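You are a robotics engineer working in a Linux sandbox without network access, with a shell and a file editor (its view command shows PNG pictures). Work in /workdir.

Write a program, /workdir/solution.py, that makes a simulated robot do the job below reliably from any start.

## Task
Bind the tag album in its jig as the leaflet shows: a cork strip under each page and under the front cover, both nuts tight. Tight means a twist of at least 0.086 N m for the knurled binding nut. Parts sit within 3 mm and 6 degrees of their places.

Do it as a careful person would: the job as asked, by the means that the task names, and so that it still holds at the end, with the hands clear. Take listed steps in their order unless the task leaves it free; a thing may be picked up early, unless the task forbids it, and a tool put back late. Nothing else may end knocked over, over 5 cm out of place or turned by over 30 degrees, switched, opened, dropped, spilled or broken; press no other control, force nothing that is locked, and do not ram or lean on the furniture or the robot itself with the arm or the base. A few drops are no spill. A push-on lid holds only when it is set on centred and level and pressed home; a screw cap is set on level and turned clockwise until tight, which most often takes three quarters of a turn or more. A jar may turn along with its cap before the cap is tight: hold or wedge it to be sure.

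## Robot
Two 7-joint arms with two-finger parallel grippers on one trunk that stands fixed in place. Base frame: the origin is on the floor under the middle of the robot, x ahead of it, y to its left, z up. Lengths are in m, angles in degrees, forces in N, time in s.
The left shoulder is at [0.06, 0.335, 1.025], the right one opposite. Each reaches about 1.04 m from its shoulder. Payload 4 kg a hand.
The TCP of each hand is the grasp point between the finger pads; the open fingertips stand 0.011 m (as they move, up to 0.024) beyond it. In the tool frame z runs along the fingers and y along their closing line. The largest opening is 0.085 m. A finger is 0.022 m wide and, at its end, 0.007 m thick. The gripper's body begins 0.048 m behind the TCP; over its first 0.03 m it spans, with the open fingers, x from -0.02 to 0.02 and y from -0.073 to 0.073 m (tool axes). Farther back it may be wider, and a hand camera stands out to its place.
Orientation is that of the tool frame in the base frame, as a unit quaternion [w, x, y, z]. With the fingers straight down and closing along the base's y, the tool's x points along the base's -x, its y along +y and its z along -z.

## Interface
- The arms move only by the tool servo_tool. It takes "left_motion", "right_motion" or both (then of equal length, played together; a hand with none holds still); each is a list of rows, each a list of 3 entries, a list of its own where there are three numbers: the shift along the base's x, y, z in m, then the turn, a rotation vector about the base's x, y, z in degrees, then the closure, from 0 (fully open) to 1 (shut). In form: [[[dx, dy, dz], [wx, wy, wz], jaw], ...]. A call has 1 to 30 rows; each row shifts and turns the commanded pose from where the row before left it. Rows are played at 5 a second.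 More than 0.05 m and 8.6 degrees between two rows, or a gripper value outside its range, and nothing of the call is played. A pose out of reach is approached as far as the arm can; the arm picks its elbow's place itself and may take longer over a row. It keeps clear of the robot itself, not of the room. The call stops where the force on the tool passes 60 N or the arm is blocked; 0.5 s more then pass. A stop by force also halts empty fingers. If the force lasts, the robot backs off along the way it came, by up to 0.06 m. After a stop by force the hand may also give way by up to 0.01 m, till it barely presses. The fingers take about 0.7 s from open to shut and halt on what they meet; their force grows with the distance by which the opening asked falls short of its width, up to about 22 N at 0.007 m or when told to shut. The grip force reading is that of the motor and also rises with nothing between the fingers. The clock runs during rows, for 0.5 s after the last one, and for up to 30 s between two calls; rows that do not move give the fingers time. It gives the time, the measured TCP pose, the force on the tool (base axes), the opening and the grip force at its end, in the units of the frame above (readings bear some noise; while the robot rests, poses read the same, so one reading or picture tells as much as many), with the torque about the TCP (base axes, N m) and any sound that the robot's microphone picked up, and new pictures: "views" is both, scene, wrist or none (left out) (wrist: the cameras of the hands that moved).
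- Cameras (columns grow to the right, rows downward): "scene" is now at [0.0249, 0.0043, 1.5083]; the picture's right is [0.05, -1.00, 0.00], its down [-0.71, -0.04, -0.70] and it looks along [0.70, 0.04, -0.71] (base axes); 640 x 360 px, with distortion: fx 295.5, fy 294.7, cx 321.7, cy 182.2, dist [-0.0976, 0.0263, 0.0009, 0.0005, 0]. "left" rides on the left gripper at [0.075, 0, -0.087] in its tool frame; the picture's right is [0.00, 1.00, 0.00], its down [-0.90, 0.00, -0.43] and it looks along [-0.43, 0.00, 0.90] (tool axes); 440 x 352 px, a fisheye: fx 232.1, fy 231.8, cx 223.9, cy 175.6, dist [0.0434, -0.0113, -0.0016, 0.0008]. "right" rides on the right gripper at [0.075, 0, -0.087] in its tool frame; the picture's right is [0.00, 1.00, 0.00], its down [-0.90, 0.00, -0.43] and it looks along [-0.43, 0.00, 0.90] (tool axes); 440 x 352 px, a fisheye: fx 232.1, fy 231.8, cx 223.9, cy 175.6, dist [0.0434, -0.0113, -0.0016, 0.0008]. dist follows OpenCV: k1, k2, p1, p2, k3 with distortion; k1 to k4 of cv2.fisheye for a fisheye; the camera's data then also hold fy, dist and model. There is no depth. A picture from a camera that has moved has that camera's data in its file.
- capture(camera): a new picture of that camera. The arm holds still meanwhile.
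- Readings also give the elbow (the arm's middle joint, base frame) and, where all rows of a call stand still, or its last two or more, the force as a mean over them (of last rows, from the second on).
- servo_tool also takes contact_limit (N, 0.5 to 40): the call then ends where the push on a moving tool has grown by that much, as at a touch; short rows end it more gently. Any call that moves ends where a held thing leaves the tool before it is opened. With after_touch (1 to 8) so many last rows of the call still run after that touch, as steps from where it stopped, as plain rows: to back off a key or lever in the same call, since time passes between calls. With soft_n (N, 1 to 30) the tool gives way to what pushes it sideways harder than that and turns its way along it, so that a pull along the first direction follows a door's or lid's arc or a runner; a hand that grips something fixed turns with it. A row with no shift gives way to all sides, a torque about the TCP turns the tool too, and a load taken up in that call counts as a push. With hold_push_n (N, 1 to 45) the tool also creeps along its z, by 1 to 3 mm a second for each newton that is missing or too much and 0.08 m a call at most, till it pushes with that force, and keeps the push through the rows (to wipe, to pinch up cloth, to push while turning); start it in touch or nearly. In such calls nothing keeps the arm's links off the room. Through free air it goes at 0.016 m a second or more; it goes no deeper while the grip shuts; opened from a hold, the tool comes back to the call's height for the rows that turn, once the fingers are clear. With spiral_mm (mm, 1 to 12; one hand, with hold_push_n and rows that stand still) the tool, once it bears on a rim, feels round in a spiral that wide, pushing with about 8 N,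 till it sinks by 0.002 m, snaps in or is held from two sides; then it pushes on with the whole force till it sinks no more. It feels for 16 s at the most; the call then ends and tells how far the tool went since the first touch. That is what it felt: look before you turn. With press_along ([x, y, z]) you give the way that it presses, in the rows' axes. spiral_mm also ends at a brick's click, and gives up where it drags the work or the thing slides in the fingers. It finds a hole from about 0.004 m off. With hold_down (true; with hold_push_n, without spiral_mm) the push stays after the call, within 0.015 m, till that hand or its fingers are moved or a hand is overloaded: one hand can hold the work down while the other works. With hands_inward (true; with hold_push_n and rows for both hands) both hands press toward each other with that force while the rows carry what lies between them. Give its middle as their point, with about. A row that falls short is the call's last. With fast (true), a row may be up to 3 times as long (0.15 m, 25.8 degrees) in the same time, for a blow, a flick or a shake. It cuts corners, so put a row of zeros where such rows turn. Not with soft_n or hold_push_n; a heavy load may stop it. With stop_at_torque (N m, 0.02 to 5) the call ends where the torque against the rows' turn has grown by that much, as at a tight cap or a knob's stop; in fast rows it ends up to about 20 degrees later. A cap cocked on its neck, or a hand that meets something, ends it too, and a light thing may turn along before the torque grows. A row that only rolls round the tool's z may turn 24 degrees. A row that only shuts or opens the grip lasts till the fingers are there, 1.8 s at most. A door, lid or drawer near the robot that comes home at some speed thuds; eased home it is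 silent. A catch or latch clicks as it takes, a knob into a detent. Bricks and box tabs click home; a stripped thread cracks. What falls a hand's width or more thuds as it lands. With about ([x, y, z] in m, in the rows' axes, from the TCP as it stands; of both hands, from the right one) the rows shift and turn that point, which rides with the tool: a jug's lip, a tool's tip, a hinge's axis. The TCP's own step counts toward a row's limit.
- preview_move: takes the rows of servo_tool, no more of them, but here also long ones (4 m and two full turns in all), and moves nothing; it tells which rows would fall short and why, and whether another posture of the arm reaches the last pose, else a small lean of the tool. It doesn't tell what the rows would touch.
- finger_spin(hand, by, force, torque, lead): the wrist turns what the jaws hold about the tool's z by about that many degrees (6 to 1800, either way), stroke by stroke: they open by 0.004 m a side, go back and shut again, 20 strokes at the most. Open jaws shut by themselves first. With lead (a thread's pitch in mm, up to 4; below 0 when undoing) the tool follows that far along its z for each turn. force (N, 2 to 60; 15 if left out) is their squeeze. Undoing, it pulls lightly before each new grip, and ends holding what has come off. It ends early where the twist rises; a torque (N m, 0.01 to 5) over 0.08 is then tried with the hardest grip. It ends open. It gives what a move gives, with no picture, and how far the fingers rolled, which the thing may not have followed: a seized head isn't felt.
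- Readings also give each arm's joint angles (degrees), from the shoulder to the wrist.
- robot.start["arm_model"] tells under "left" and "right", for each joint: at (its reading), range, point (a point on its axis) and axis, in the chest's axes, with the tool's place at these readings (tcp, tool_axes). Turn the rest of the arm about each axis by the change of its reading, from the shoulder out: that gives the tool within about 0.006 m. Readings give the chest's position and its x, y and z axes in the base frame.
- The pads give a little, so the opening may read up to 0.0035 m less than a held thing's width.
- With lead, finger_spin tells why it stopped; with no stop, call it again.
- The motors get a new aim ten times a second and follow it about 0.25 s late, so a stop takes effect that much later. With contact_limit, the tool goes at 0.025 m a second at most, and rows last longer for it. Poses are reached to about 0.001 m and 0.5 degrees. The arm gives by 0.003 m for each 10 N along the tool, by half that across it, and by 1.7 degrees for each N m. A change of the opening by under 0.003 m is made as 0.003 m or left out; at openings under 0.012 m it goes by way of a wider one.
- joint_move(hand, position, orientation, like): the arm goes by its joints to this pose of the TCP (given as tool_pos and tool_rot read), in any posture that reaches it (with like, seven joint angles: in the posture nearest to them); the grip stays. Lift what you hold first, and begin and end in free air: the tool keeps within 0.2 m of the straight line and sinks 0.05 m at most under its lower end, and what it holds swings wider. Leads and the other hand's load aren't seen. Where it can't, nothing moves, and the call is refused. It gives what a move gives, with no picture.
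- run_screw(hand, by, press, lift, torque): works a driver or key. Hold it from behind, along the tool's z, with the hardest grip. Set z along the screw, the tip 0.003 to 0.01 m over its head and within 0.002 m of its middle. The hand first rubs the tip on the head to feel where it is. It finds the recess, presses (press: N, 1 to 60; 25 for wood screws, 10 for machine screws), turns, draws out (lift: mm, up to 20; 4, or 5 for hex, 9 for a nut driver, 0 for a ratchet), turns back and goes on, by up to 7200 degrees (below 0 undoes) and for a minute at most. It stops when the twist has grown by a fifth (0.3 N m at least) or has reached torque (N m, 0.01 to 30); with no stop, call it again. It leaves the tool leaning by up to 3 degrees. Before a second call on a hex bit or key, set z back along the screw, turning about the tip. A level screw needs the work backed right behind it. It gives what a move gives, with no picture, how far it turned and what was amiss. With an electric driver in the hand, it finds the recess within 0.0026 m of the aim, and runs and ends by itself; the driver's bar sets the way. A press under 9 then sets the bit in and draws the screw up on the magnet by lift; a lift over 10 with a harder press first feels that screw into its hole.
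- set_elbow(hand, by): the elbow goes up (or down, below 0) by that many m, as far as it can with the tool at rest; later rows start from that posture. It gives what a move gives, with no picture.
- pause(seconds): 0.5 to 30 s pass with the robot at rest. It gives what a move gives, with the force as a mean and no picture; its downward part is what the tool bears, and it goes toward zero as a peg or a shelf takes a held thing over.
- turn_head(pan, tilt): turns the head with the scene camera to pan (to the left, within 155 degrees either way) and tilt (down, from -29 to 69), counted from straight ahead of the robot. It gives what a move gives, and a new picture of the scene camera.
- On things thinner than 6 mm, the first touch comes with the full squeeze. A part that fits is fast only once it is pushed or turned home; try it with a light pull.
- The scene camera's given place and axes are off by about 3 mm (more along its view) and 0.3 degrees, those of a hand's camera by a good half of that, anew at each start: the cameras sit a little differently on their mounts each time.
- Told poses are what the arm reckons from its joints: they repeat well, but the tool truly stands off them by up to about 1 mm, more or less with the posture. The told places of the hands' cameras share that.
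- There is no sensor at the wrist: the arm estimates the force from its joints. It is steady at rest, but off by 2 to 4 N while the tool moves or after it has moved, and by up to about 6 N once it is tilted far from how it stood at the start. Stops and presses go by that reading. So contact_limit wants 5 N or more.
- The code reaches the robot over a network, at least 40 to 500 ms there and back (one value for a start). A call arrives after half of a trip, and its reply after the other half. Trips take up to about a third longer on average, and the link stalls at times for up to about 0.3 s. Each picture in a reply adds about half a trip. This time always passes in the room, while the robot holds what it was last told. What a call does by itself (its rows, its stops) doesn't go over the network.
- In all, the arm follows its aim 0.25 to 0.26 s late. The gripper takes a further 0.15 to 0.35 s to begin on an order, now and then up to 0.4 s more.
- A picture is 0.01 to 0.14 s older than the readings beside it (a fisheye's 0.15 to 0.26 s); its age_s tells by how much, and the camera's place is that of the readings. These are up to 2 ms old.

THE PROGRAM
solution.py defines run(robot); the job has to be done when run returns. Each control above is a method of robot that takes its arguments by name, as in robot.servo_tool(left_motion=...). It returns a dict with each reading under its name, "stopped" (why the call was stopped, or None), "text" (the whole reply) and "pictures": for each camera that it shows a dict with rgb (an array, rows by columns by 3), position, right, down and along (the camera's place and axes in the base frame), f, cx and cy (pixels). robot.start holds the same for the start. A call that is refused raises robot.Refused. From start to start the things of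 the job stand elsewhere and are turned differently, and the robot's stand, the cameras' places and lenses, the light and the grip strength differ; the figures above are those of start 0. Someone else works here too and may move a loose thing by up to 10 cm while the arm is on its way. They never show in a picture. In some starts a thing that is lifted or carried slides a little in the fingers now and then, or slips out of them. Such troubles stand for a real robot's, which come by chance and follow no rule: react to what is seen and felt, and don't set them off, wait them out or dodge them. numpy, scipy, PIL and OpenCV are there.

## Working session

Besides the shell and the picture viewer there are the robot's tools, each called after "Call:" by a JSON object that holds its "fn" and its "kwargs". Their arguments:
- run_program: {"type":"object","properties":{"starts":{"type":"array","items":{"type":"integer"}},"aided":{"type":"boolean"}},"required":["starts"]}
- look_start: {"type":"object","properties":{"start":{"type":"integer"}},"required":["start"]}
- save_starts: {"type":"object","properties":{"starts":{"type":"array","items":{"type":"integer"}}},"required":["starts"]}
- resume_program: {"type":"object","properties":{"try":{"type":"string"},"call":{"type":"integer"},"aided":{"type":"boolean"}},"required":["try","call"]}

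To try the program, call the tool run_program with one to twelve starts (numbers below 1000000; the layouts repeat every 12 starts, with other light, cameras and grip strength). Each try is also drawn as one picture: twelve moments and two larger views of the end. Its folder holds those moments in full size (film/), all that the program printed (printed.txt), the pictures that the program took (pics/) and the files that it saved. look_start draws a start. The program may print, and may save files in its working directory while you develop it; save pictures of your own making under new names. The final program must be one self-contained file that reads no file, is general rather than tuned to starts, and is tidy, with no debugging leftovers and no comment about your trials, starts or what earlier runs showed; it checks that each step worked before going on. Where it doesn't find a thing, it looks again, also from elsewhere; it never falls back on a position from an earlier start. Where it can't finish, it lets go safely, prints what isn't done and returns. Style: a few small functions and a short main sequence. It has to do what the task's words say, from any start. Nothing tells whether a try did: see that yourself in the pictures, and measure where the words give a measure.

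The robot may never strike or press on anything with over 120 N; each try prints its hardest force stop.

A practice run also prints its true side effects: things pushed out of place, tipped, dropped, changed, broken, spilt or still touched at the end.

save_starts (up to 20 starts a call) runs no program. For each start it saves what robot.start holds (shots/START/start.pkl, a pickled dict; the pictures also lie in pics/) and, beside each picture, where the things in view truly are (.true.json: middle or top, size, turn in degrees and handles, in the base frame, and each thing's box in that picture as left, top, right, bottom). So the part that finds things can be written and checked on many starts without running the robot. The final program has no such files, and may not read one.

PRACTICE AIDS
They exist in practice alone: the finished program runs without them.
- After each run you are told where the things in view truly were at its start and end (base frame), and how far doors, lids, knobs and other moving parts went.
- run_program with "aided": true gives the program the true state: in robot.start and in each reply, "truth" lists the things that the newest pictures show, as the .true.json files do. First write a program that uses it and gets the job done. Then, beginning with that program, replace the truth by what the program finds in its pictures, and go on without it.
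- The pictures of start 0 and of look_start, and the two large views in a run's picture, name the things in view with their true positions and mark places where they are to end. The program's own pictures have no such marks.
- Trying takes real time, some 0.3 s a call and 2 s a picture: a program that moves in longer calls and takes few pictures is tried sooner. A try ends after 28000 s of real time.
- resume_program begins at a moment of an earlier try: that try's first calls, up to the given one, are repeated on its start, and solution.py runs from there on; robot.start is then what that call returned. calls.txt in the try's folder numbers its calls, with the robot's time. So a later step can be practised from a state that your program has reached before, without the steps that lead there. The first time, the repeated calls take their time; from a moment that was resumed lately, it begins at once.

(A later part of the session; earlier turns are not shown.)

Call:
{"fn": "run_program", "kwargs": {"starts": [43,44,45,46,47,48,49,50,51,52,53,54], "aided": false}}

```text
start 43: the program ran to its end; ended at 1352 s after 634 calls; force stops 0; side effects: none; picture: runs/036_start43/film.png
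truly, at the start (base frame, m): cork strip middle [0.702, -0.204, 0.812], turned -13.0 degrees; green page middle [0.708, 0.299, 0.814], turned 172.0 degrees; cork strip middle [0.692, -0.247, 0.812], turned -13.0 degrees; pink page middle [0.684, 0.131, 0.814], turned 172.0 degrees; cork strip middle [0.683, -0.291, 0.812], turned -13.0 degrees; brown front cover middle [0.696, 0.215, 0.811], turned 172.0 degrees; knurled binding nut middle [0.628, -0.118, 0.806], turned 145.0 degrees; knurled binding nut middle [0.654, -0.052, 0.806], turned -79.0 degrees; strip rest middle [0.692, -0.247, 0.805], turned -103.0 degrees; blue back cover middle [0.725, -0.04, 0.835], turned -90.0 degrees; binding jig middle [0.725, -0.04, 0.811], turned -90.0 degrees
truly, at the end (base frame, m): cork strip middle [0.744, -0.049, 0.823], turned 90.0 degrees; green page middle [0.724, -0.039, 0.829], turned -90.0 degrees; cork strip middle [0.744, -0.049, 0.831], turned 90.0 degrees; pink page middle [0.724, -0.039, 0.837], turned -90.0 degrees; cork strip middle [0.744, -0.049, 0.839], turned 90.0 degrees; brown front cover middle [0.724, -0.039, 0.843], turned -90.0 degrees; knurled binding nut middle [0.745, -0.089, 0.851], turned 175.0 degrees; knurled binding nut middle [0.744, -0.009, 0.851], turned -169.0 degrees; strip rest middle [0.692, -0.247, 0.805], turned -103.0 degrees; page rest middle [0.696, 0.215, 0.805], turned -98.0 degrees; blue back cover middle [0.724, -0.039, 0.835], turned -90.0 degrees; binding jig middle [0.724, -0.038, 0.811], turned -90.0 degrees; album leaflet middle [0.884, -0.021, 0.94], turned -91.0 degrees; sheet of pink paper middle [0.47, -0.68, 0.76], its own corners [[0.366, -0.605, 0.76], [0.374, -0.765, 0.76], [0.574, -0.755, 0.76], [0.566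, -0.595, 0.76]], 100% lying open; middle left small parts cabinet drawer middle [0.825, -0.655, 0.897], slid to 0.0 (shut 0.0, open 0.125); top left small parts cabinet drawer middle [0.825, -0.655, 0.994], slid to 0.0 (shut 0.0, open 0.125)
truly, parts that move: middle left small parts cabinet drawer slides from 0 (shut) to 125 (open) mm: 0 at the start, 0 to 0 on the way, 0 at the end; top left small parts cabinet drawer slides from 0 (shut) to 125 (open) mm: 0 at the start, 0 to 0 on the way, 0 at the end; right low cupboard door turns from 0 (shut) to 108 (open) degrees: 0 at the start, 0 to 0 on the way, 0 at the end; left low cupboard door turns from 0 (shut) to 108 (open) degrees: 0 at the start, 0 to 0 on the way, 0 at the end; bottom left small parts cabinet drawer slides from 0 (shut) to 125 (open) mm: 0 at the start, 0 to 0 on the way, 0 at the end
Trouble: the green page slipped out of the fingers.
Trouble: the green page slipped out of the fingers.
Trouble: the green page slipped out of the fingers.
The album is bound and both nuts are tight.

start 44: the program ran to its end; ended at 1114 s after 698 calls; force stops 0; side effects: album jig was pushed out of place; album back was pushed out of place; picture: runs/036_start44/film.png
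truly, at the start (base frame, m): cork strip middle [0.715, -0.172, 0.812], turned 38.0 degrees; green page middle [0.741, 0.318, 0.814], turned -180.0 degrees; cork strip middle [0.742, -0.207, 0.812], turned 38.0 degrees; pink page middle [0.742, 0.148, 0.814], turned -180.0 degrees; cork strip middle [0.77, -0.243, 0.812], turned 38.0 degrees; brown front cover middle [0.742, 0.233, 0.811], turned -180.0 degrees; knurled binding nut middle [0.664, -0.001, 0.806], turned 61.0 degrees; knurled binding nut middle [0.667, -0.053, 0.806], turned -16.0 degrees; strip rest middle [0.742, -0.207, 0.805], turned -52.0 degrees; sheet of pink paper middle [0.52, -0.63, 0.76], its own corners [[0.416, -0.555, 0.76], [0.424, -0.715, 0.76], [0.624, -0.705, 0.76], [0.616, -0.545, 0.76]], 100% lying open
truly, at the end (base frame, m): cork strip middle [0.717, 0.049, 0.805], turned -87.0 degrees; green page middle [0.738, 0.039, 0.812], turned 93.0 degrees; cork strip middle [0.717, 0.048, 0.813], turned -87.0 degrees; pink page middle [0.737, 0.039, 0.82], turned 93.0 degrees; cork strip middle [0.717, 0.048, 0.821], turned -86.0 degrees; brown front cover middle [0.737, 0.039, 0.825], turned 93.0 degrees; knurled binding nut middle [0.719, 0.008, 0.838], turned -3.0 degrees; knurled binding nut middle [0.667, -0.129, 0.806], turned -17.0 degrees; page rest middle [0.742, 0.233, 0.805], turned -90.0 degrees; strip rest middle [0.742, -0.207, 0.805], turned -52.0 degrees; binding jig middle [0.666, -0.014, 0.811], turned -92.0 degrees; blue back cover middle [0.737, 0.039, 0.817], turned 93.0 degrees; sheet of pink paper middle [0.52, -0.63, 0.76], its own corners [[0.416, -0.555, 0.76], [0.424, -0.715, 0.76], [0.624, -0.705, 0.76], [0.616, -0.545, 0.76]], 100% lying open; middle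 left small parts cabinet drawer middle [0.875, -0.605, 0.897], slid to 0.0 (shut 0.0, open 0.125); top left small parts cabinet drawer middle [0.875, -0.605, 0.994], slid to 0.0 (shut 0.0, open 0.125)
truly, parts that move: middle left small parts cabinet drawer slides from 0 (shut) to 125 (open) mm: 0 at the start, 0 to 0 on the way, 0 at the end; top left small parts cabinet drawer slides from 0 (shut) to 125 (open) mm: 0 at the start, 0 to 0 on the way, 0 at the end; right low cupboard door turns from 0 (shut) to 108 (open) degrees: 0 at the start, 0 to 0 on the way, 0 at the end; left low cupboard door turns from 0 (shut) to 108 (open) degrees: 0 at the start, 0 to 0 on the way, 0 at the end; bottom left small parts cabinet drawer slides from 0 (shut) to 125 (open) mm: 0 at the start, 0 to 0 on the way, 0 at the end
Trouble: the nut did not turn: the grip shut on nothing.
Trouble: the jig is not where it was.
Trouble: the jig is not where it was.
Trouble: the jig is not where it was.
Trouble: the jig is not where it was.
Trouble: the jig is not where it was.
Trouble: the jig is not where it was.
Trouble: the jig is not where it was.
Trouble: the jig is not where it was.
Trouble: the jig is not where it was.
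Trouble: the jig is not where it was.
Trouble: the jig is not where it was.
Trouble: the jig is not where it was.
Trouble: the jig is not where it was.
Trouble: the jig is not where it was.
Trouble: the jig is not where it was.
Trouble: the jig is not where it was.
Trouble: the jig is not where it was.
Trouble: the jig is not where it was.
Trouble: the jig is not where it was.
Not done: tightening the left nut; tightening the right nut; tightening the left nut; putting the jig back.

start 45: the program ran to its end; ended at 1161 s after 474 calls; force stops 0; side effects: none; picture: runs/036_start45/film.png
truly, at the start (base frame, m): cork strip middle [0.625, -0.15, 0.812], turned -14.0 degrees; green page middle [0.628, 0.338, 0.814], turned 174.0 degrees; cork strip middle [0.614, -0.194, 0.812], turned -14.0 degrees; pink page middle [0.609, 0.169, 0.814], turned 174.0 degrees; cork strip middle [0.603, -0.237, 0.812], turned -14.0 degrees; brown front cover middle [0.619, 0.253, 0.811], turned 174.0 degrees; knurled binding nut middle [0.596, 0.045, 0.806], turned 40.0 degrees; knurled binding nut middle [0.588, -0.022, 0.806], turned 123.0 degrees; page rest middle [0.619, 0.253, 0.805], turned -96.0 degrees; blue back cover middle [0.675, 0.01, 0.835], turned -90.0 degrees; binding jig middle [0.675, 0.01, 0.811], turned -90.0 degrees; strip rest middle [0.614, -0.194, 0.805], turned -104.0 degrees; album leaflet middle [0.826, -0.004, 0.94], turned -94.0 degrees
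truly, at the end (base frame, m): cork strip middle [0.694, 0.003, 0.823], turned 91.0 degrees; green page middle [0.674, 0.013, 0.829], turned -90.0 degrees; cork strip middle [0.694, 0.003, 0.831], turned 90.0 degrees; pink page middle [0.673, 0.013, 0.837], turned -90.0 degrees; cork strip middle [0.694, 0.003, 0.839], turned 90.0 degrees; brown front cover middle [0.673, 0.013, 0.843], turned -90.0 degrees; knurled binding nut middle [0.693, 0.043, 0.851], turned -64.0 degrees; knurled binding nut middle [0.694, -0.037, 0.851], turned 138.0 degrees; page rest middle [0.619, 0.253, 0.805], turned -96.0 degrees; strip rest middle [0.614, -0.194, 0.805], turned -104.0 degrees; blue back cover middle [0.674, 0.013, 0.835], turned -90.0 degrees; binding jig middle [0.674, 0.014, 0.811], turned -90.0 degrees; middle left small parts cabinet drawer middle [0.775, -0.604, 0.897], slid to 0.0 (shut 0.0, open 0.125); top left small parts cabinet drawer middle [0.775, -0.604, 0.994], slid to 0.0 (shut 0.0, open 0.125); album leaflet middle [0.826, -0.004, 0.94], turned -94.0 degrees; bottom left small parts cabinet drawer middle [0.775, -0.604, 0.8], slid to 0.0 (shut 0.0, open 0.125)
truly, parts that move: top left small parts cabinet drawer slides from 0 (shut) to 125 (open) mm: 0 at the start, 0 to 0 on the way, 0 at the end; middle left small parts cabinet drawer slides from 0 (shut) to 125 (open) mm: 0 at the start, 0 to 0 on the way, 0 at the end; bottom left small parts cabinet drawer slides from 0 (shut) to 125 (open) mm: 0 at the start, 0 to 0 on the way, 0 at the end; right low cupboard door turns from 0 (shut) to 108 (open) degrees: 0 at the start, 0 to 0 on the way, 0 at the end
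The album is bound and both nuts are tight.

start 46: the program ran to its end; ended at 1152 s after 462 calls; force stops 0; side effects: none; picture: runs/036_start46/film.png
truly, at the start (base frame, m): cork strip middle [0.705, -0.164, 0.812], turned 6.0 degrees; green page middle [0.754, 0.32, 0.814], turned 175.0 degrees; cork strip middle [0.71, -0.208, 0.812], turned 6.0 degrees; pink page middle [0.74, 0.151, 0.814], turned 175.0 degrees; cork strip middle [0.714, -0.253, 0.812], turned 6.0 degrees; brown front cover middle [0.747, 0.235, 0.811], turned 175.0 degrees; knurled binding nut middle [0.699, -0.073, 0.806], turned -102.0 degrees; knurled binding nut middle [0.671, -0.006, 0.806], turned -99.0 degrees; page rest middle [0.747, 0.235, 0.805], turned -95.0 degrees; strip rest middle [0.71, -0.208, 0.805], turned -84.0 degrees; blue back cover middle [0.775, 0.01, 0.835], turned -90.0 degrees; binding jig middle [0.775, 0.01, 0.811], turned -90.0 degrees; sheet of pink paper middle [0.52, -0.63, 0.76], its own corners [[0.416, -0.555, 0.76], [0.424, -0.715, 0.76], [0.624, -0.705, 0.76], [0.616, -0.545, 0.76]], 100% lying open
truly, at the end (base frame, m): cork strip middle [0.797, 0.002, 0.823], turned 90.0 degrees; green page middle [0.778, 0.012, 0.829], turned -90.0 degrees; cork strip middle [0.797, 0.002, 0.831], turned 90.0 degrees; pink page middle [0.777, 0.012, 0.837], turned -90.0 degrees; brown front cover middle [0.777, 0.012, 0.843], turned -90.0 degrees; knurled binding nut middle [0.797, -0.039, 0.851], turned -60.0 degrees; knurled binding nut middle [0.798, 0.041, 0.851], turned 130.0 degrees; strip rest middle [0.71, -0.208, 0.805], turned -84.0 degrees; page rest middle [0.747, 0.235, 0.805], turned -95.0 degrees;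 sheet of pink paper middle [0.52, -0.63, 0.76], its own corners [[0.416, -0.555, 0.76], [0.424, -0.715, 0.76], [0.624, -0.705, 0.76], [0.616, -0.545, 0.76]], 100% lying open; blue back cover middle [0.778, 0.011, 0.835], turned -91.0 degrees; binding jig middle [0.777, 0.012, 0.811], turned -91.0 degrees; middle left small parts cabinet drawer middle [0.875, -0.605, 0.897], slid to 0.0 (shut 0.0, open 0.125); top left small parts cabinet drawer middle [0.875, -0.605, 0.994], slid to 0.0 (shut 0.0, open 0.125)
truly, parts that move: middle left small parts cabinet drawer slides from 0 (shut) to 125 (open) mm: 0 at the start, 0 to 0 on the way, 0 at the end; top left small parts cabinet drawer slides from 0 (shut) to 125 (open) mm: 0 at the start, 0 to 0 on the way, 0 at the end; right low cupboard door turns from 0 (shut) to 108 (open) degrees: 0 at the start, 0 to 0 on the way, 0 at the end; left low cupboard door turns from 0 (shut) to 108 (open) degrees: 0 at the start, 0 to 0 on the way, 0 at the end; bottom left small parts cabinet drawer slides from 0 (shut) to 125 (open) mm: 0 at the start, 0 to 0 on the way, 0 at the end
The album is bound and both nuts are tight.

start 47: the program ran to its end; ended at 1112 s after 466 calls; force stops 0; side effects: none; picture: runs/036_start47/film.png
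truly, at the start (base frame, m): cork strip middle [0.659, -0.192, 0.812], turned 5.0 degrees; green page middle [0.67, 0.277, 0.814], turned -175.0 degrees; cork strip middle [0.662, -0.237, 0.812], turned 5.0 degrees; pink page middle [0.685, 0.108, 0.814], turned -175.0 degrees; cork strip middle [0.666, -0.282, 0.812], turned 5.0 degrees; brown front cover middle [0.678, 0.192, 0.811], turned -175.0 degrees; knurled binding nut middle [0.637, -0.108, 0.806], turned -90.0 degrees; knurled binding nut middle [0.635, -0.023, 0.806], turned 31.0 degrees; blue back cover middle [0.725, -0.04, 0.835], turned -90.0 degrees; binding jig middle [0.725, -0.04, 0.811], turned -90.0 degrees; page rest middle [0.678, 0.192, 0.805], turned -85.0 degrees; album leaflet middle [0.874, -0.063, 0.94], turned -94.0 degrees; strip rest middle [0.662, -0.237, 0.805], turned -85.0 degrees
truly, at the end (base frame, m): cork strip middle [0.744, -0.05, 0.823], turned 90.0 degrees; green page middle [0.725, -0.04, 0.829], turned -90.0 degrees; cork strip middle [0.744, -0.05, 0.831], turned 90.0 degrees; pink page middle [0.725, -0.04, 0.837], turned -90.0 degrees; cork strip middle [0.745, -0.05, 0.839], turned 90.0 degrees; brown front cover middle [0.725, -0.04, 0.843], turned -90.0 degrees; knurled binding nut middle [0.745, -0.09, 0.851], turned -76.0 degrees; knurled binding nut middle [0.744, -0.01, 0.851], turned -34.0 degrees; strip rest middle [0.662, -0.237, 0.805], turned -85.0 degrees; page rest middle [0.678, 0.192, 0.805], turned -85.0 degrees; blue back cover middle [0.725, -0.04, 0.835], turned -90.0 degrees; binding jig middle [0.724, -0.039, 0.811], turned -90.0 degrees; album leaflet middle [0.874, -0.063, 0.94], turned -94.0 degrees; sheet of pink paper middle [0.47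, -0.68, 0.76], its own corners [[0.366, -0.605, 0.76], [0.374, -0.765, 0.76], [0.574, -0.755, 0.76], [0.566, -0.595, 0.76]], 100% lying open; middle left small parts cabinet drawer middle [0.825, -0.655, 0.897], slid to 0.0 (shut 0.0, open 0.125); top left small parts cabinet drawer middle [0.825, -0.655, 0.994], slid to 0.0 (shut 0.0, open 0.125)
truly, parts that move: middle left small parts cabinet drawer slides from 0 (shut) to 125 (open) mm: 0 at the start, 0 to 0 on the way, 0 at the end; top left small parts cabinet drawer slides from 0 (shut) to 125 (open) mm: 0 at the start, 0 to 0 on the way, 0 at the end; right low cupboard door turns from 0 (shut) to 108 (open) degrees: 0 at the start, 0 to 0 on the way, 0 at the end; left low cupboard door turns from 0 (shut) to 108 (open) degrees: 0 at the start, 0 to 0 on the way, 0 at the end; bottom left small parts cabinet drawer slides from 0 (shut) to 125 (open) mm: 0 at the start, 0 to 0 on the way, 0 at the end
The album is bound and both nuts are tight.

start 48: the program ran to its end; ended at 1211 s after 446 calls; force stops 0; side effects: none; picture: runs/036_start48/film.png
truly, at the start (base frame, m): cork strip middle [0.734, -0.166, 0.812], turned -3.0 degrees; green page middle [0.715, 0.359, 0.814], turned 175.0 degrees; cork strip middle [0.731, -0.211, 0.812], turned -3.0 degrees; pink page middle [0.699, 0.19, 0.814], turned 175.0 degrees; cork strip middle [0.728, -0.256, 0.812], turned -3.0 degrees; brown front cover middle [0.707, 0.274, 0.811], turned 175.0 degrees; knurled binding nut middle [0.633, 0.112, 0.806], turned -16.0 degrees; knurled binding nut middle [0.64, 0.043, 0.806], turned -64.0 degrees
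truly, at the end (base frame, m): cork strip middle [0.747, 0.0, 0.823], turned 90.0 degrees; green page middle [0.727, 0.01, 0.829], turned -90.0 degrees; cork strip middle [0.747, 0.0, 0.831], turned 90.0 degrees; pink page middle [0.727, 0.01, 0.837], turned -90.0 degrees; cork strip middle [0.747, 0.0, 0.839], turned 90.0 degrees; brown front cover middle [0.727, 0.01, 0.843], turned -90.0 degrees; knurled binding nut middle [0.747, 0.04, 0.851], turned -148.0 degrees; knurled binding nut middle [0.747, -0.04, 0.851], turned -37.0 degrees; page rest middle [0.707, 0.274, 0.805], turned -95.0 degrees; strip rest middle [0.731, -0.211, 0.805], turned -93.0 degrees; blue back cover middle [0.727, 0.01, 0.835], turned -90.0 degrees; binding jig middle [0.726, 0.01, 0.811], turned -90.0 degrees; sheet of pink paper middle [0.47, -0.63, 0.76], its own corners [[0.366, -0.555, 0.76], [0.374, -0.715, 0.76], [0.574, -0.705, 0.76], [0.566, -0.545, 0.76]], 100% lying open; middle left small parts cabinet drawer middle [0.825, -0.605, 0.897], slid to 0.0 (shut 0.0, open 0.125); top left small parts cabinet drawer middle [0.825, -0.605, 0.994], slid to 0.0 (shut 0.0, open 0.125); album leaflet middle [0.89, 0.047, 0.94], turned -90.0 degrees
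truly, parts that move: middle left small parts cabinet drawer slides from 0 (shut) to 125 (open) mm: 0 at the start, 0 to 0 on the way, 0 at the end; top left small parts cabinet drawer slides from 0 (shut) to 125 (open) mm: 0 at the start, 0 to 0 on the way, 0 at the end; bottom left small parts cabinet drawer slides from 0 (shut) to 125 (open) mm: 0 at the start, 0 to 0 on the way, 0 at the end; right low cupboard door turns from 0 (shut) to 108 (open) degrees: 0 at the start, 0 to 0 on the way, 0 at the end; left low cupboard door turns from 0 (shut) to 108 (open) degrees: 0 at the start, 0 to 0 on the way, 0 at the end
The album is bound and both nuts are tight.

start 49: the program ran to its end; ended at 1172 s after 474 calls; force stops 0; side effects: none; picture: runs/036_start49/film.png
truly, at the start (base frame, m): cork strip middle [0.669, -0.138, 0.812], turned 26.0 degrees; green page middle [0.656, 0.379, 0.814], turned -180.0 degrees; cork strip middle [0.689, -0.178, 0.812], turned 26.0 degrees; pink page middle [0.657, 0.209, 0.814], turned -180.0 degrees; cork strip middle [0.708, -0.219, 0.812], turned 26.0 degrees; brown front cover middle [0.657, 0.294, 0.811], turned -180.0 degrees; knurled binding nut middle [0.639, 0.026, 0.806], turned 30.0 degrees; knurled binding nut middle [0.65, 0.084, 0.806], turned -114.0 degrees; blue back cover middle [0.725, 0.01, 0.835], turned -90.0 degrees; binding jig middle [0.725, 0.01, 0.811], turned -90.0 degrees; page rest middle [0.657, 0.294, 0.805], turned -90.0 degrees
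truly, at the end (base frame, m): cork strip middle [0.74, 0.004, 0.823], turned 91.0 degrees; green page middle [0.72, 0.014, 0.829], turned -89.0 degrees; cork strip middle [0.739, 0.004, 0.831], turned 91.0 degrees; pink page middle [0.72, 0.014, 0.837], turned -89.0 degrees; cork strip middle [0.74, 0.004, 0.839], turned 91.0 degrees; brown front cover middle [0.719, 0.014, 0.843], turned -89.0 degrees; knurled binding nut middle [0.739, 0.044, 0.851], turned -93.0 degrees; knurled binding nut middle [0.741, -0.036, 0.851], turned -70.0 degrees; page rest middle [0.657, 0.294, 0.805], turned -90.0 degrees; strip rest middle [0.689, -0.178, 0.805], turned -64.0 degrees; blue back cover middle [0.72, 0.014, 0.835], turned -89.0 degrees; binding jig middle [0.72, 0.014, 0.811], turned -89.0 degrees; sheet of pink paper middle [0.47, -0.63, 0.76], its own corners [[0.366, -0.555, 0.76], [0.374, -0.715, 0.76], [0.574, -0.705, 0.76], [0.566, -0.545, 0.76]], 100% lying open; album leaflet middle [0.879, 0.053, 0.94], turned -86.0 degrees; middle left small parts cabinet drawer middle [0.825, -0.605, 0.897], slid to 0.0 (shut 0.0, open 0.125); top left small parts cabinet drawer middle [0.825, -0.605, 0.994], slid to 0.0 (shut 0.0, open 0.125)
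truly, parts that move: middle left small parts cabinet drawer slides from 0 (shut) to 125 (open) mm: 0 at the start, 0 to 0 on the way, 0 at the end; top left small parts cabinet drawer slides from 0 (shut) to 125 (open) mm: 0 at the start, 0 to 0 on the way, 0 at the end; bottom left small parts cabinet drawer slides from 0 (shut) to 125 (open) mm: 0 at the start, 0 to 0 on the way, 0 at the end; right low cupboard door turns from 0 (shut) to 108 (open) degrees: 0 at the start, 0 to 0 on the way, 0 at the end; left low cupboard door turns from 0 (shut) to 108 (open) degrees: 0 at the start, 0 to 0 on the way, 0 at the end
The album is bound and both nuts are tight.

start 50: the program ran to its end; ended at 1183 s after 497 calls; force stops 0; side effects: none; picture: runs/036_start50/film.png
truly, at the start (base frame, m): cork strip middle [0.664, -0.132, 0.812], turned 13.0 degrees; green page middle [0.706, 0.376, 0.814], turned 172.0 degrees; cork strip middle [0.674, -0.176, 0.812], turned 13.0 degrees; pink page middle [0.682, 0.208, 0.814], turned 172.0 degrees; cork strip middle [0.685, -0.219, 0.812], turned 13.0 degrees; brown front cover middle [0.694, 0.292, 0.811], turned 172.0 degrees; knurled binding nut middle [0.636, -0.062, 0.806], turned -64.0 degrees; knurled binding nut middle [0.656, 0.031, 0.806], turned -81.0 degrees; strip rest middle [0.674, -0.176, 0.805], turned -77.0 degrees; page rest middle [0.694, 0.292, 0.805], turned -98.0 degrees; blue back cover middle [0.725, 0.01, 0.835], turned -90.0 degrees; binding jig middle [0.725, 0.01, 0.811], turned -90.0 degrees
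truly, at the end (base frame, m): cork strip middle [0.743, -0.001, 0.823], turned 90.0 degrees; green page middle [0.723, 0.009, 0.829], turned -90.0 degrees; cork strip middle [0.743, 0.0, 0.831], turned 90.0 degrees; pink page middle [0.723, 0.01, 0.837], turned -90.0 degrees; cork strip middle [0.743, -0.001, 0.839], turned 90.0 degrees; brown front cover middle [0.723, 0.01, 0.843], turned -90.0 degrees; knurled binding nut middle [0.743, -0.041, 0.851], turned -53.0 degrees; knurled binding nut middle [0.743, 0.039, 0.851], turned 180.0 degrees; page rest middle [0.694, 0.292, 0.805], turned -98.0 degrees; strip rest middle [0.674, -0.176, 0.805], turned -77.0 degrees; blue back cover middle [0.723, 0.009, 0.835], turned -90.0 degrees; binding jig middle [0.723, 0.01, 0.811], turned -91.0 degrees; sheet of pink paper middle [0.47, -0.63, 0.76], its own corners [[0.366, -0.555, 0.76], [0.374, -0.715, 0.76], [0.574, -0.705, 0.76], [0.566, -0.545, 0.76]], 100% lying open; middle left small parts cabinet drawer middle [0.825, -0.605, 0.897], slid to 0.0 (shut 0.0, open 0.125); top left small parts cabinet drawer middle [0.825, -0.605, 0.994], slid to 0.0 (shut 0.0, open 0.125); album leaflet middle [0.874, 0.019, 0.94], turned -91.0 degrees
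truly, parts that move: middle left small parts cabinet drawer slides from 0 (shut) to 125 (open) mm: 0 at the start, 0 to 0 on the way, 0 at the end; top left small parts cabinet drawer slides from 0 (shut) to 125 (open) mm: 0 at the start, 0 to 0 on the way, 0 at the end; bottom left small parts cabinet drawer slides from 0 (shut) to 125 (open) mm: 0 at the start, 0 to 0 on the way, 0 at the end; right low cupboard door turns from 0 (shut) to 108 (open) degrees: 0 at the start, 0 to 0 on the way, 0 at the end; left low cupboard door turns from 0 (shut) to 108 (open) degrees: 0 at the start, 0 to 0 on the way, 0 at the end
Trouble: the nut is not where it was.
The album is bound and both nuts are tight.

start 51: the program ran to its end; ended at 1488 s after 611 calls; force stops 0; side effects: none; picture: runs/036_start51/film.png
truly, at the start (base frame, m): cork strip middle [0.723, -0.129, 0.812], turned 8.0 degrees; green page middle [0.75, 0.336, 0.814], turned 169.0 degrees; cork strip middle [0.729, -0.174, 0.812], turned 8.0 degrees; pink page middle [0.717, 0.169, 0.814], turned 169.0 degrees; cork strip middle [0.735, -0.218, 0.812], turned 8.0 degrees; brown front cover middle [0.734, 0.253, 0.811], turned 169.0 degrees; knurled binding nut middle [0.7, 0.037, 0.806], turned -109.0 degrees; knurled binding nut middle [0.664, -0.037, 0.806], turned -74.0 degrees; strip rest middle [0.729, -0.174, 0.805], turned -82.0 degrees; page rest middle [0.734, 0.253, 0.805], turned -101.0 degrees
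truly, at the end (base frame, m): cork strip middle [0.794, 0.001, 0.823], turned 90.0 degrees; green page middle [0.774, 0.01, 0.829], turned -90.0 degrees; pink page middle [0.774, 0.01, 0.837], turned -90.0 degrees; brown front cover middle [0.774, 0.01, 0.843], turned -90.0 degrees; knurled binding nut middle [0.794, 0.04, 0.851], turned 113.0 degrees; knurled binding nut middle [0.794, -0.04, 0.851], turned -75.0 degrees; page rest middle [0.734, 0.252, 0.805], turned -101.0 degrees; strip rest middle [0.729, -0.174, 0.805], turned -82.0 degrees; sheet of pink paper middle [0.52, -0.63, 0.76], its own corners [[0.416, -0.555, 0.76], [0.424, -0.715, 0.76], [0.624, -0.705, 0.76], [0.616, -0.545, 0.76]], 100% lying open; blue back cover middle [0.774, 0.011, 0.835], turned -90.0 degrees; binding jig middle [0.774, 0.011, 0.811], turned -91.0 degrees; album leaflet middle [0.943, 0.087, 0.94], turned -90.0 degrees; middle left small parts cabinet drawer middle [0.875, -0.605, 0.897], slid to 0.0 (shut 0.0, open 0.125); top left small parts cabinet drawer middle [0.875, -0.605, 0.994], slid to 0.0 (shut 0.0, open 0.125)
truly, parts that move: middle left small parts cabinet drawer slides from 0 (shut) to 125 (open) mm: 0 at the start, 0 to 0 on the way, 0 at the end; top left small parts cabinet drawer slides from 0 (shut) to 125 (open) mm: 0 at the start, 0 to 0 on the way, 0 at the end; right low cupboard door turns from 0 (shut) to 108 (open) degrees: 0 at the start, 0 to 0 on the way, 0 at the end; left low cupboard door turns from 0 (shut) to 108 (open) degrees: 0 at the start, 0 to 0 on the way, 0 at the end; bottom left small parts cabinet drawer slides from 0 (shut) to 125 (open) mm: 0 at the start, 0 to 0 on the way, 0 at the end
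Trouble: the pink page slipped out of the fingers.
Trouble: the pink page slipped out of the fingers.
Trouble: the front cover slipped out of the fingers.
Trouble: a nut is missing.
The album is bound and both nuts are tight.

start 52: the program ran to its end; ended at 1117 s after 466 calls; force stops 0; side effects: none; picture: runs/036_start52/film.png
truly, at the start (base frame, m): cork strip middle [0.657, -0.173, 0.812], turned 5.0 degrees; green page middle [0.691, 0.327, 0.814], turned 174.0 degrees; cork strip middle [0.661, -0.218, 0.812], turned 5.0 degrees; pink page middle [0.674, 0.158, 0.814], turned 174.0 degrees; cork strip middle [0.665, -0.263, 0.812], turned 5.0 degrees; brown front cover middle [0.682, 0.242, 0.811], turned 174.0 degrees; knurled binding nut middle [0.647, 0.011, 0.806], turned -88.0 degrees; knurled binding nut middle [0.647, -0.028, 0.806], turned -38.0 degrees; blue back cover middle [0.725, -0.04, 0.835], turned -90.0 degrees; binding jig middle [0.725, -0.04, 0.811], turned -90.0 degrees; page rest middle [0.682, 0.242, 0.805], turned -96.0 degrees; strip rest middle [0.661, -0.218, 0.805], turned -85.0 degrees; album leaflet middle [0.879, -0.024, 0.94], turned -88.0 degrees
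truly, at the end (base frame, m): cork strip middle [0.745, -0.052, 0.823], turned 90.0 degrees; green page middle [0.725, -0.042, 0.829], turned -90.0 degrees; cork strip middle [0.745, -0.052, 0.831], turned 90.0 degrees; pink page middle [0.725, -0.042, 0.837], turned -90.0 degrees; cork strip middle [0.745, -0.052, 0.839], turned 90.0 degrees; brown front cover middle [0.725, -0.042, 0.843], turned -90.0 degrees; knurled binding nut middle [0.745, -0.012, 0.851], turned 177.0 degrees; knurled binding nut middle [0.746, -0.092, 0.851], turned -9.0 degrees; strip rest middle [0.661, -0.218, 0.805], turned -85.0 degrees; page rest middle [0.682, 0.242, 0.805], turned -96.0 degrees; blue back cover middle [0.725, -0.043, 0.835], turned -89.0 degrees; binding jig middle [0.725, -0.042, 0.811], turned -90.0 degrees; album leaflet middle [0.879, -0.024, 0.94], turned -88.0 degrees; sheet of pink paper middle [0.47, -0.68, 0.76], its own corners [[0.366, -0.605, 0.76], [0.374, -0.765, 0.76], [0.574, -0.755, 0.76], [0.566, -0.595, 0.76]], 100% lying open; middle left small parts cabinet drawer middle [0.825, -0.655, 0.897], slid to 0.0 (shut 0.0, open 0.125); top left small parts cabinet drawer middle [0.825, -0.655, 0.994], slid to 0.0 (shut 0.0, open 0.125)
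truly, parts that move: middle left small parts cabinet drawer slides from 0 (shut) to 125 (open) mm: 0 at the start, 0 to 0 on the way, 0 at the end; top left small parts cabinet drawer slides from 0 (shut) to 125 (open) mm: 0 at the start, 0 to 0 on the way, 0 at the end; right low cupboard door turns from 0 (shut) to 108 (open) degrees: 0 at the start, 0 to 0 on the way, 0 at the end; left low cupboard door turns from 0 (shut) to 108 (open) degrees: 0 at the start, 0 to 0 on the way, 0 at the end; bottom left small parts cabinet drawer slides from 0 (shut) to 125 (open) mm: 0 at the start, 0 to 0 on the way, 0 at the end
The album is bound and both nuts are tight.

start 53: the program ran to its end; ended at 1076 s after 719 calls; force stops 0; side effects: album back was pushed out of place; picture: runs/036_start53/film.png
truly, at the start (base frame, m): cork strip middle [0.629, -0.18, 0.812], turned 20.0 degrees; green page middle [0.616, 0.321, 0.814], turned 178.0 degrees; cork strip middle [0.644, -0.222, 0.812], turned 20.0 degrees; pink page middle [0.611, 0.151, 0.814], turned 178.0 degrees; cork strip middle [0.66, -0.265, 0.812], turned 20.0 degrees; brown front cover middle [0.614, 0.236, 0.811], turned 178.0 degrees; knurled binding nut middle [0.69, 0.091, 0.806], turned 22.0 degrees; knurled binding nut middle [0.576, -0.092, 0.806], turned -78.0 degrees; page rest middle [0.614, 0.236, 0.805], turned -92.0 degrees; blue back cover middle [0.675, -0.04, 0.835], turned -90.0 degrees; binding jig middle [0.675, -0.04, 0.811], turned -90.0 degrees; strip rest middle [0.644, -0.222, 0.805], turned -70.0 degrees; album leaflet middle [0.822, -0.06, 0.94], turned -88.0 degrees
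truly, at the end (base frame, m): cork strip middle [0.706, 0.051, 0.809], turned 113.0 degrees; green page middle [0.69, 0.055, 0.825], turned -67.0 degrees; cork strip middle [0.71, 0.053, 0.815], turned 113.0 degrees; pink page middle [0.694, 0.057, 0.832], turned -67.0 degrees; cork strip middle [0.714, 0.054, 0.822], turned 113.0 degrees; brown front cover middle [0.697, 0.059, 0.837], turned -67.0 degrees; knurled binding nut middle [0.706, 0.095, 0.836], turned 5.0 degrees; knurled binding nut middle [0.558, -0.116, 0.806], turned -77.0 degrees; page rest middle [0.614, 0.236, 0.805], turned -92.0 degrees; strip rest middle [0.644, -0.222, 0.805], turned -70.0 degrees; blue back cover middle [0.692, 0.056, 0.83], turned -67.0 degrees; binding jig middle [0.641, -0.021, 0.811], turned -90.0 degrees; album leaflet middle [0.823, -0.061, 0.94], turned -88.0 degrees; middle left small parts cabinet drawer middle [0.775, -0.655, 0.897], slid to 0.0 (shut 0.0, open 0.125); top left small parts cabinet drawer middle [0.775, -0.655, 0.994], slid to 0.0 (shut 0.0, open 0.125); bottom left small parts cabinet drawer middle [0.775, -0.655, 0.8], slid to 0.0 (shut 0.0, open 0.125)
truly, parts that move: middle left small parts cabinet drawer slides from 0 (shut) to 125 (open) mm: 0 at the start, 0 to 0 on the way, 0 at the end; bottom left small parts cabinet drawer slides from 0 (shut) to 125 (open) mm: 0 at the start, 0 to 0 on the way, 0 at the end; right low cupboard door turns from 0 (shut) to 108 (open) degrees: 0 at the start, 0 to 0 on the way, 0 at the end; left low cupboard door turns from 0 (shut) to 108 (open) degrees: 0 at the start, 0 to 0 on the way, 0 at the end; top left small parts cabinet drawer slides from 0 (shut) to 125 (open) mm: 0 at the start, 0 to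 0 on the way, 0 at the end
Trouble: the nut does not go onto the post.
Trouble: the jig is not where it was.
Trouble: the jig is not where it was.
Trouble: the jig is not where it was.
Trouble: the jig is not where it was.
Trouble: the jig is not where it was.
Trouble: the jig is not where it was.
Trouble: the jig is not where it was.
Trouble: the jig is not where it was.
Trouble: the jig is not where it was.
Trouble: the jig is not where it was.
Trouble: the jig is not where it was.
Trouble: the jig is not where it was.
Trouble: the jig is not where it was.
Trouble: the jig is not where it was.
Trouble: the jig is not where it was.
Trouble: the jig is not where it was.
Trouble: the jig is not where it was.
Trouble: the jig is not where it was.
Trouble: the jig is not where it was.
Not done: tightening the left nut; tightening the right nut; tightening the left nut; putting the jig back.

start 54: the program ran to its end; ended at 1134 s after 463 calls; force stops 0; side effects: none; picture: runs/036_start54/film.png
truly, at the start (base frame, m): cork strip middle [0.73, -0.16, 0.812], turned -13.0 degrees; green page middle [0.753, 0.354, 0.814], turned 167.0 degrees; cork strip middle [0.72, -0.203, 0.812], turned -13.0 degrees; pink page middle [0.714, 0.189, 0.814], turned 167.0 degrees; cork strip middle [0.71, -0.247, 0.812], turned -13.0 degrees; brown front cover middle [0.733, 0.272, 0.811], turned 167.0 degrees; knurled binding nut middle [0.684, 0.087, 0.806], turned -87.0 degrees; knurled binding nut middle [0.678, -0.089, 0.806], turned -102.0 degrees; strip rest middle [0.72, -0.203, 0.805], turned -103.0 degrees; blue back cover middle [0.775, 0.01, 0.835], turned -90.0 degrees; binding jig middle [0.775, 0.01, 0.811], turned -90.0 degrees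; page rest middle [0.733, 0.272, 0.805], turned -103.0 degrees
truly, at the end (base frame, m): cork strip middle [0.795, 0.0, 0.823], turned 90.0 degrees; green page middle [0.775, 0.01, 0.829], turned -90.0 degrees; pink page middle [0.775, 0.01, 0.837], turned -90.0 degrees; brown front cover middle [0.774, 0.01, 0.843], turned -90.0 degrees; knurled binding nut middle [0.794, 0.04, 0.851], turned 152.0 degrees; knurled binding nut middle [0.795, -0.04, 0.851], turned -61.0 degrees; page rest middle [0.733, 0.272, 0.805], turned -103.0 degrees; strip rest middle [0.72, -0.203, 0.805], turned -103.0 degrees; sheet of pink paper middle [0.52, -0.63, 0.76], its own corners [[0.416, -0.555, 0.76], [0.424, -0.715, 0.76], [0.624, -0.705, 0.76], [0.616, -0.545, 0.76]], 100% lying open; blue back cover middle [0.775, 0.01, 0.835], turned -89.0 degrees; binding jig middle [0.774, 0.01, 0.811], turned -89.0 degrees; middle left small parts cabinet drawer middle [0.875, -0.605, 0.897], slid to 0.0 (shut 0.0, open 0.125); top left small parts cabinet drawer middle [0.875, -0.605, 0.994], slid to 0.0 (shut 0.0, open 0.125); album leaflet middle [0.921, 0.021, 0.94], turned -93.0 degrees
truly, parts that move: middle left small parts cabinet drawer slides from 0 (shut) to 125 (open) mm: 0 at the start, 0 to 0 on the way, 0 at the end; top left small parts cabinet drawer slides from 0 (shut) to 125 (open) mm: 0 at the start, 0 to 0 on the way, 0 at the end; right low cupboard door turns from 0 (shut) to 108 (open) degrees: 0 at the start, 0 to 0 on the way, 0 at the end; left low cupboard door turns from 0 (shut) to 108 (open) degrees: 0 at the start, 0 to 0 on the way, 0 at the end; bottom left small parts cabinet drawer slides from 0 (shut) to 125 (open) mm: 0 at the start, 0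 to 0 on the way, 0 at the end
The album is bound and both nuts are tight.
```

View /workdir/runs/036_start44/film.png

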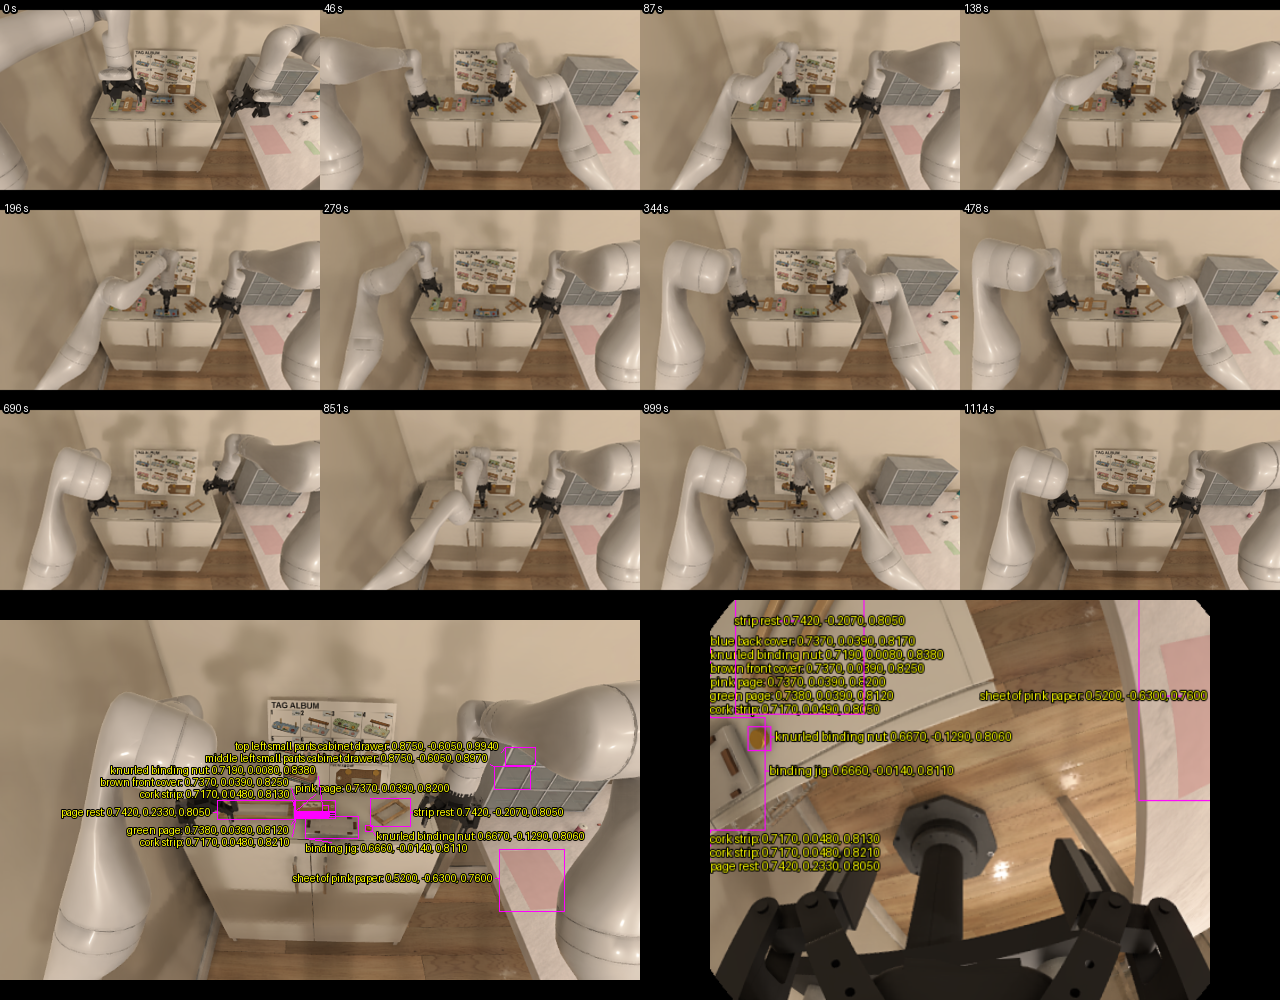

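View /workdir/runs/036_start53/film.png

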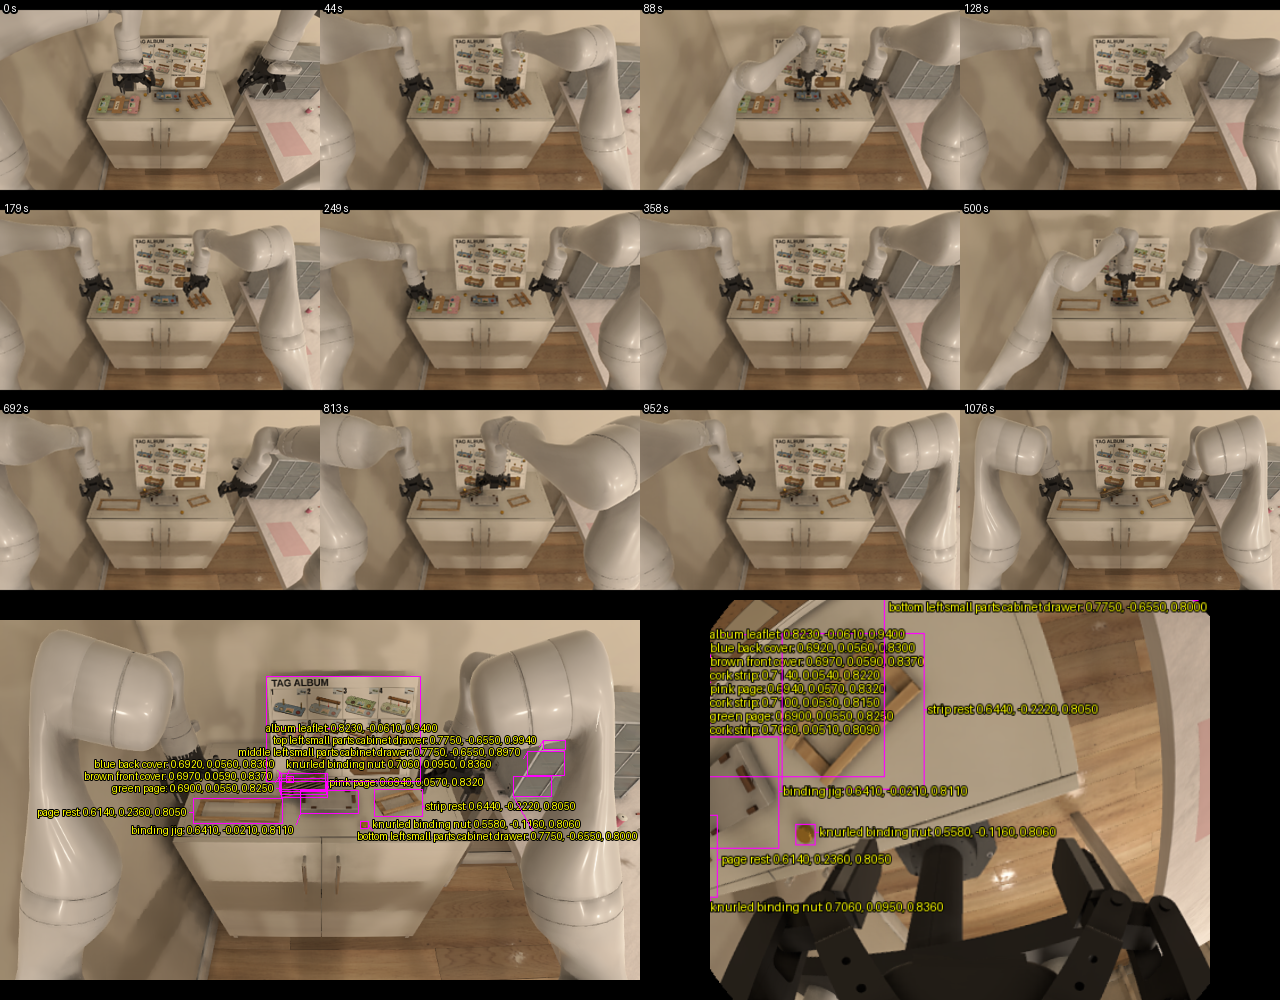

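```bash
cd /workdir; ls runs/036_start44 runs/036_start44/pics | head -120 | tr '\n' ' '; echo; grep -n "finger_spin" runs/036_start44/calls.txt | cut -c1-400; echo; wc -l runs/036_start44/calls.txt; head -5 runs/036_start44/calls.txt | cut -c1-300
```

```text
runs/036_start44: calls.txt film film.png pics printed.txt solution.py  runs/036_start44/pics: 000_left.json 000_left.png 000_right.json 000_right.png 000_scene.json 000_scene.png 008_left.json 008_left.png 012_left.json 012_left.png 016_left.json 016_left.png 020_right.json 020_right.png 024_right.json 024_right.png 038_right.json 038_right.png 042_right.json 042_right.png 058_left.json 058_left.png 062_left.json 062_left.png 068_right.json 068_right.png 089_left.json 089_left.png 110_right.json 110_right.png 123_right.json 123_right.png 129_left.json 129_left.png 133_left.json 133_left.png 138_right.json 138_right.png 142_right.json 142_right.png 146_right.json 146_right.png 150_right.json 150_right.png 163_right.json 163_right.png 167_right.json 167_right.png 170_right.json 170_right.png 181_right.json 181_right.png 187_left.json 187_left.png 191_left.json 191_left.png 204_left.json 204_left.png 208_left.json 208_left.png 211_left.json 211_left.png 216_left.json 216_left.png 227_left.json 227_left.png 232_right.json 232_right.png 236_right.json 236_right.png 248_right.json 248_right.png 252_right.json 252_right.png 256_right.json 256_right.png 266_right.json 266_right.png 272_left.json 272_left.png 276_left.json 276_left.png 288_left.json 288_left.png 292_left.json 292_left.png 295_left.json 295_left.png 306_left.json 306_left.png 311_right.json 311_right.png 315_right.json 315_right.png 327_right.json 327_right.png 331_right.json 331_right.png 334_right.json 334_right.png 345_right.json 345_right.png 350_left.json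 350_left.png 354_left.json 354_left.png 366_left.json 366_left.png 370_left.json 370_left.png 373_left.json 
366:366 623.0 s finger_spin

698 runs/036_start44/calls.txt
1 6.7 s joint_move
2 10.4 s joint_move
3 13.9 s servo_tool
4 16.9 s servo_tool
5 18.0 s pause
```

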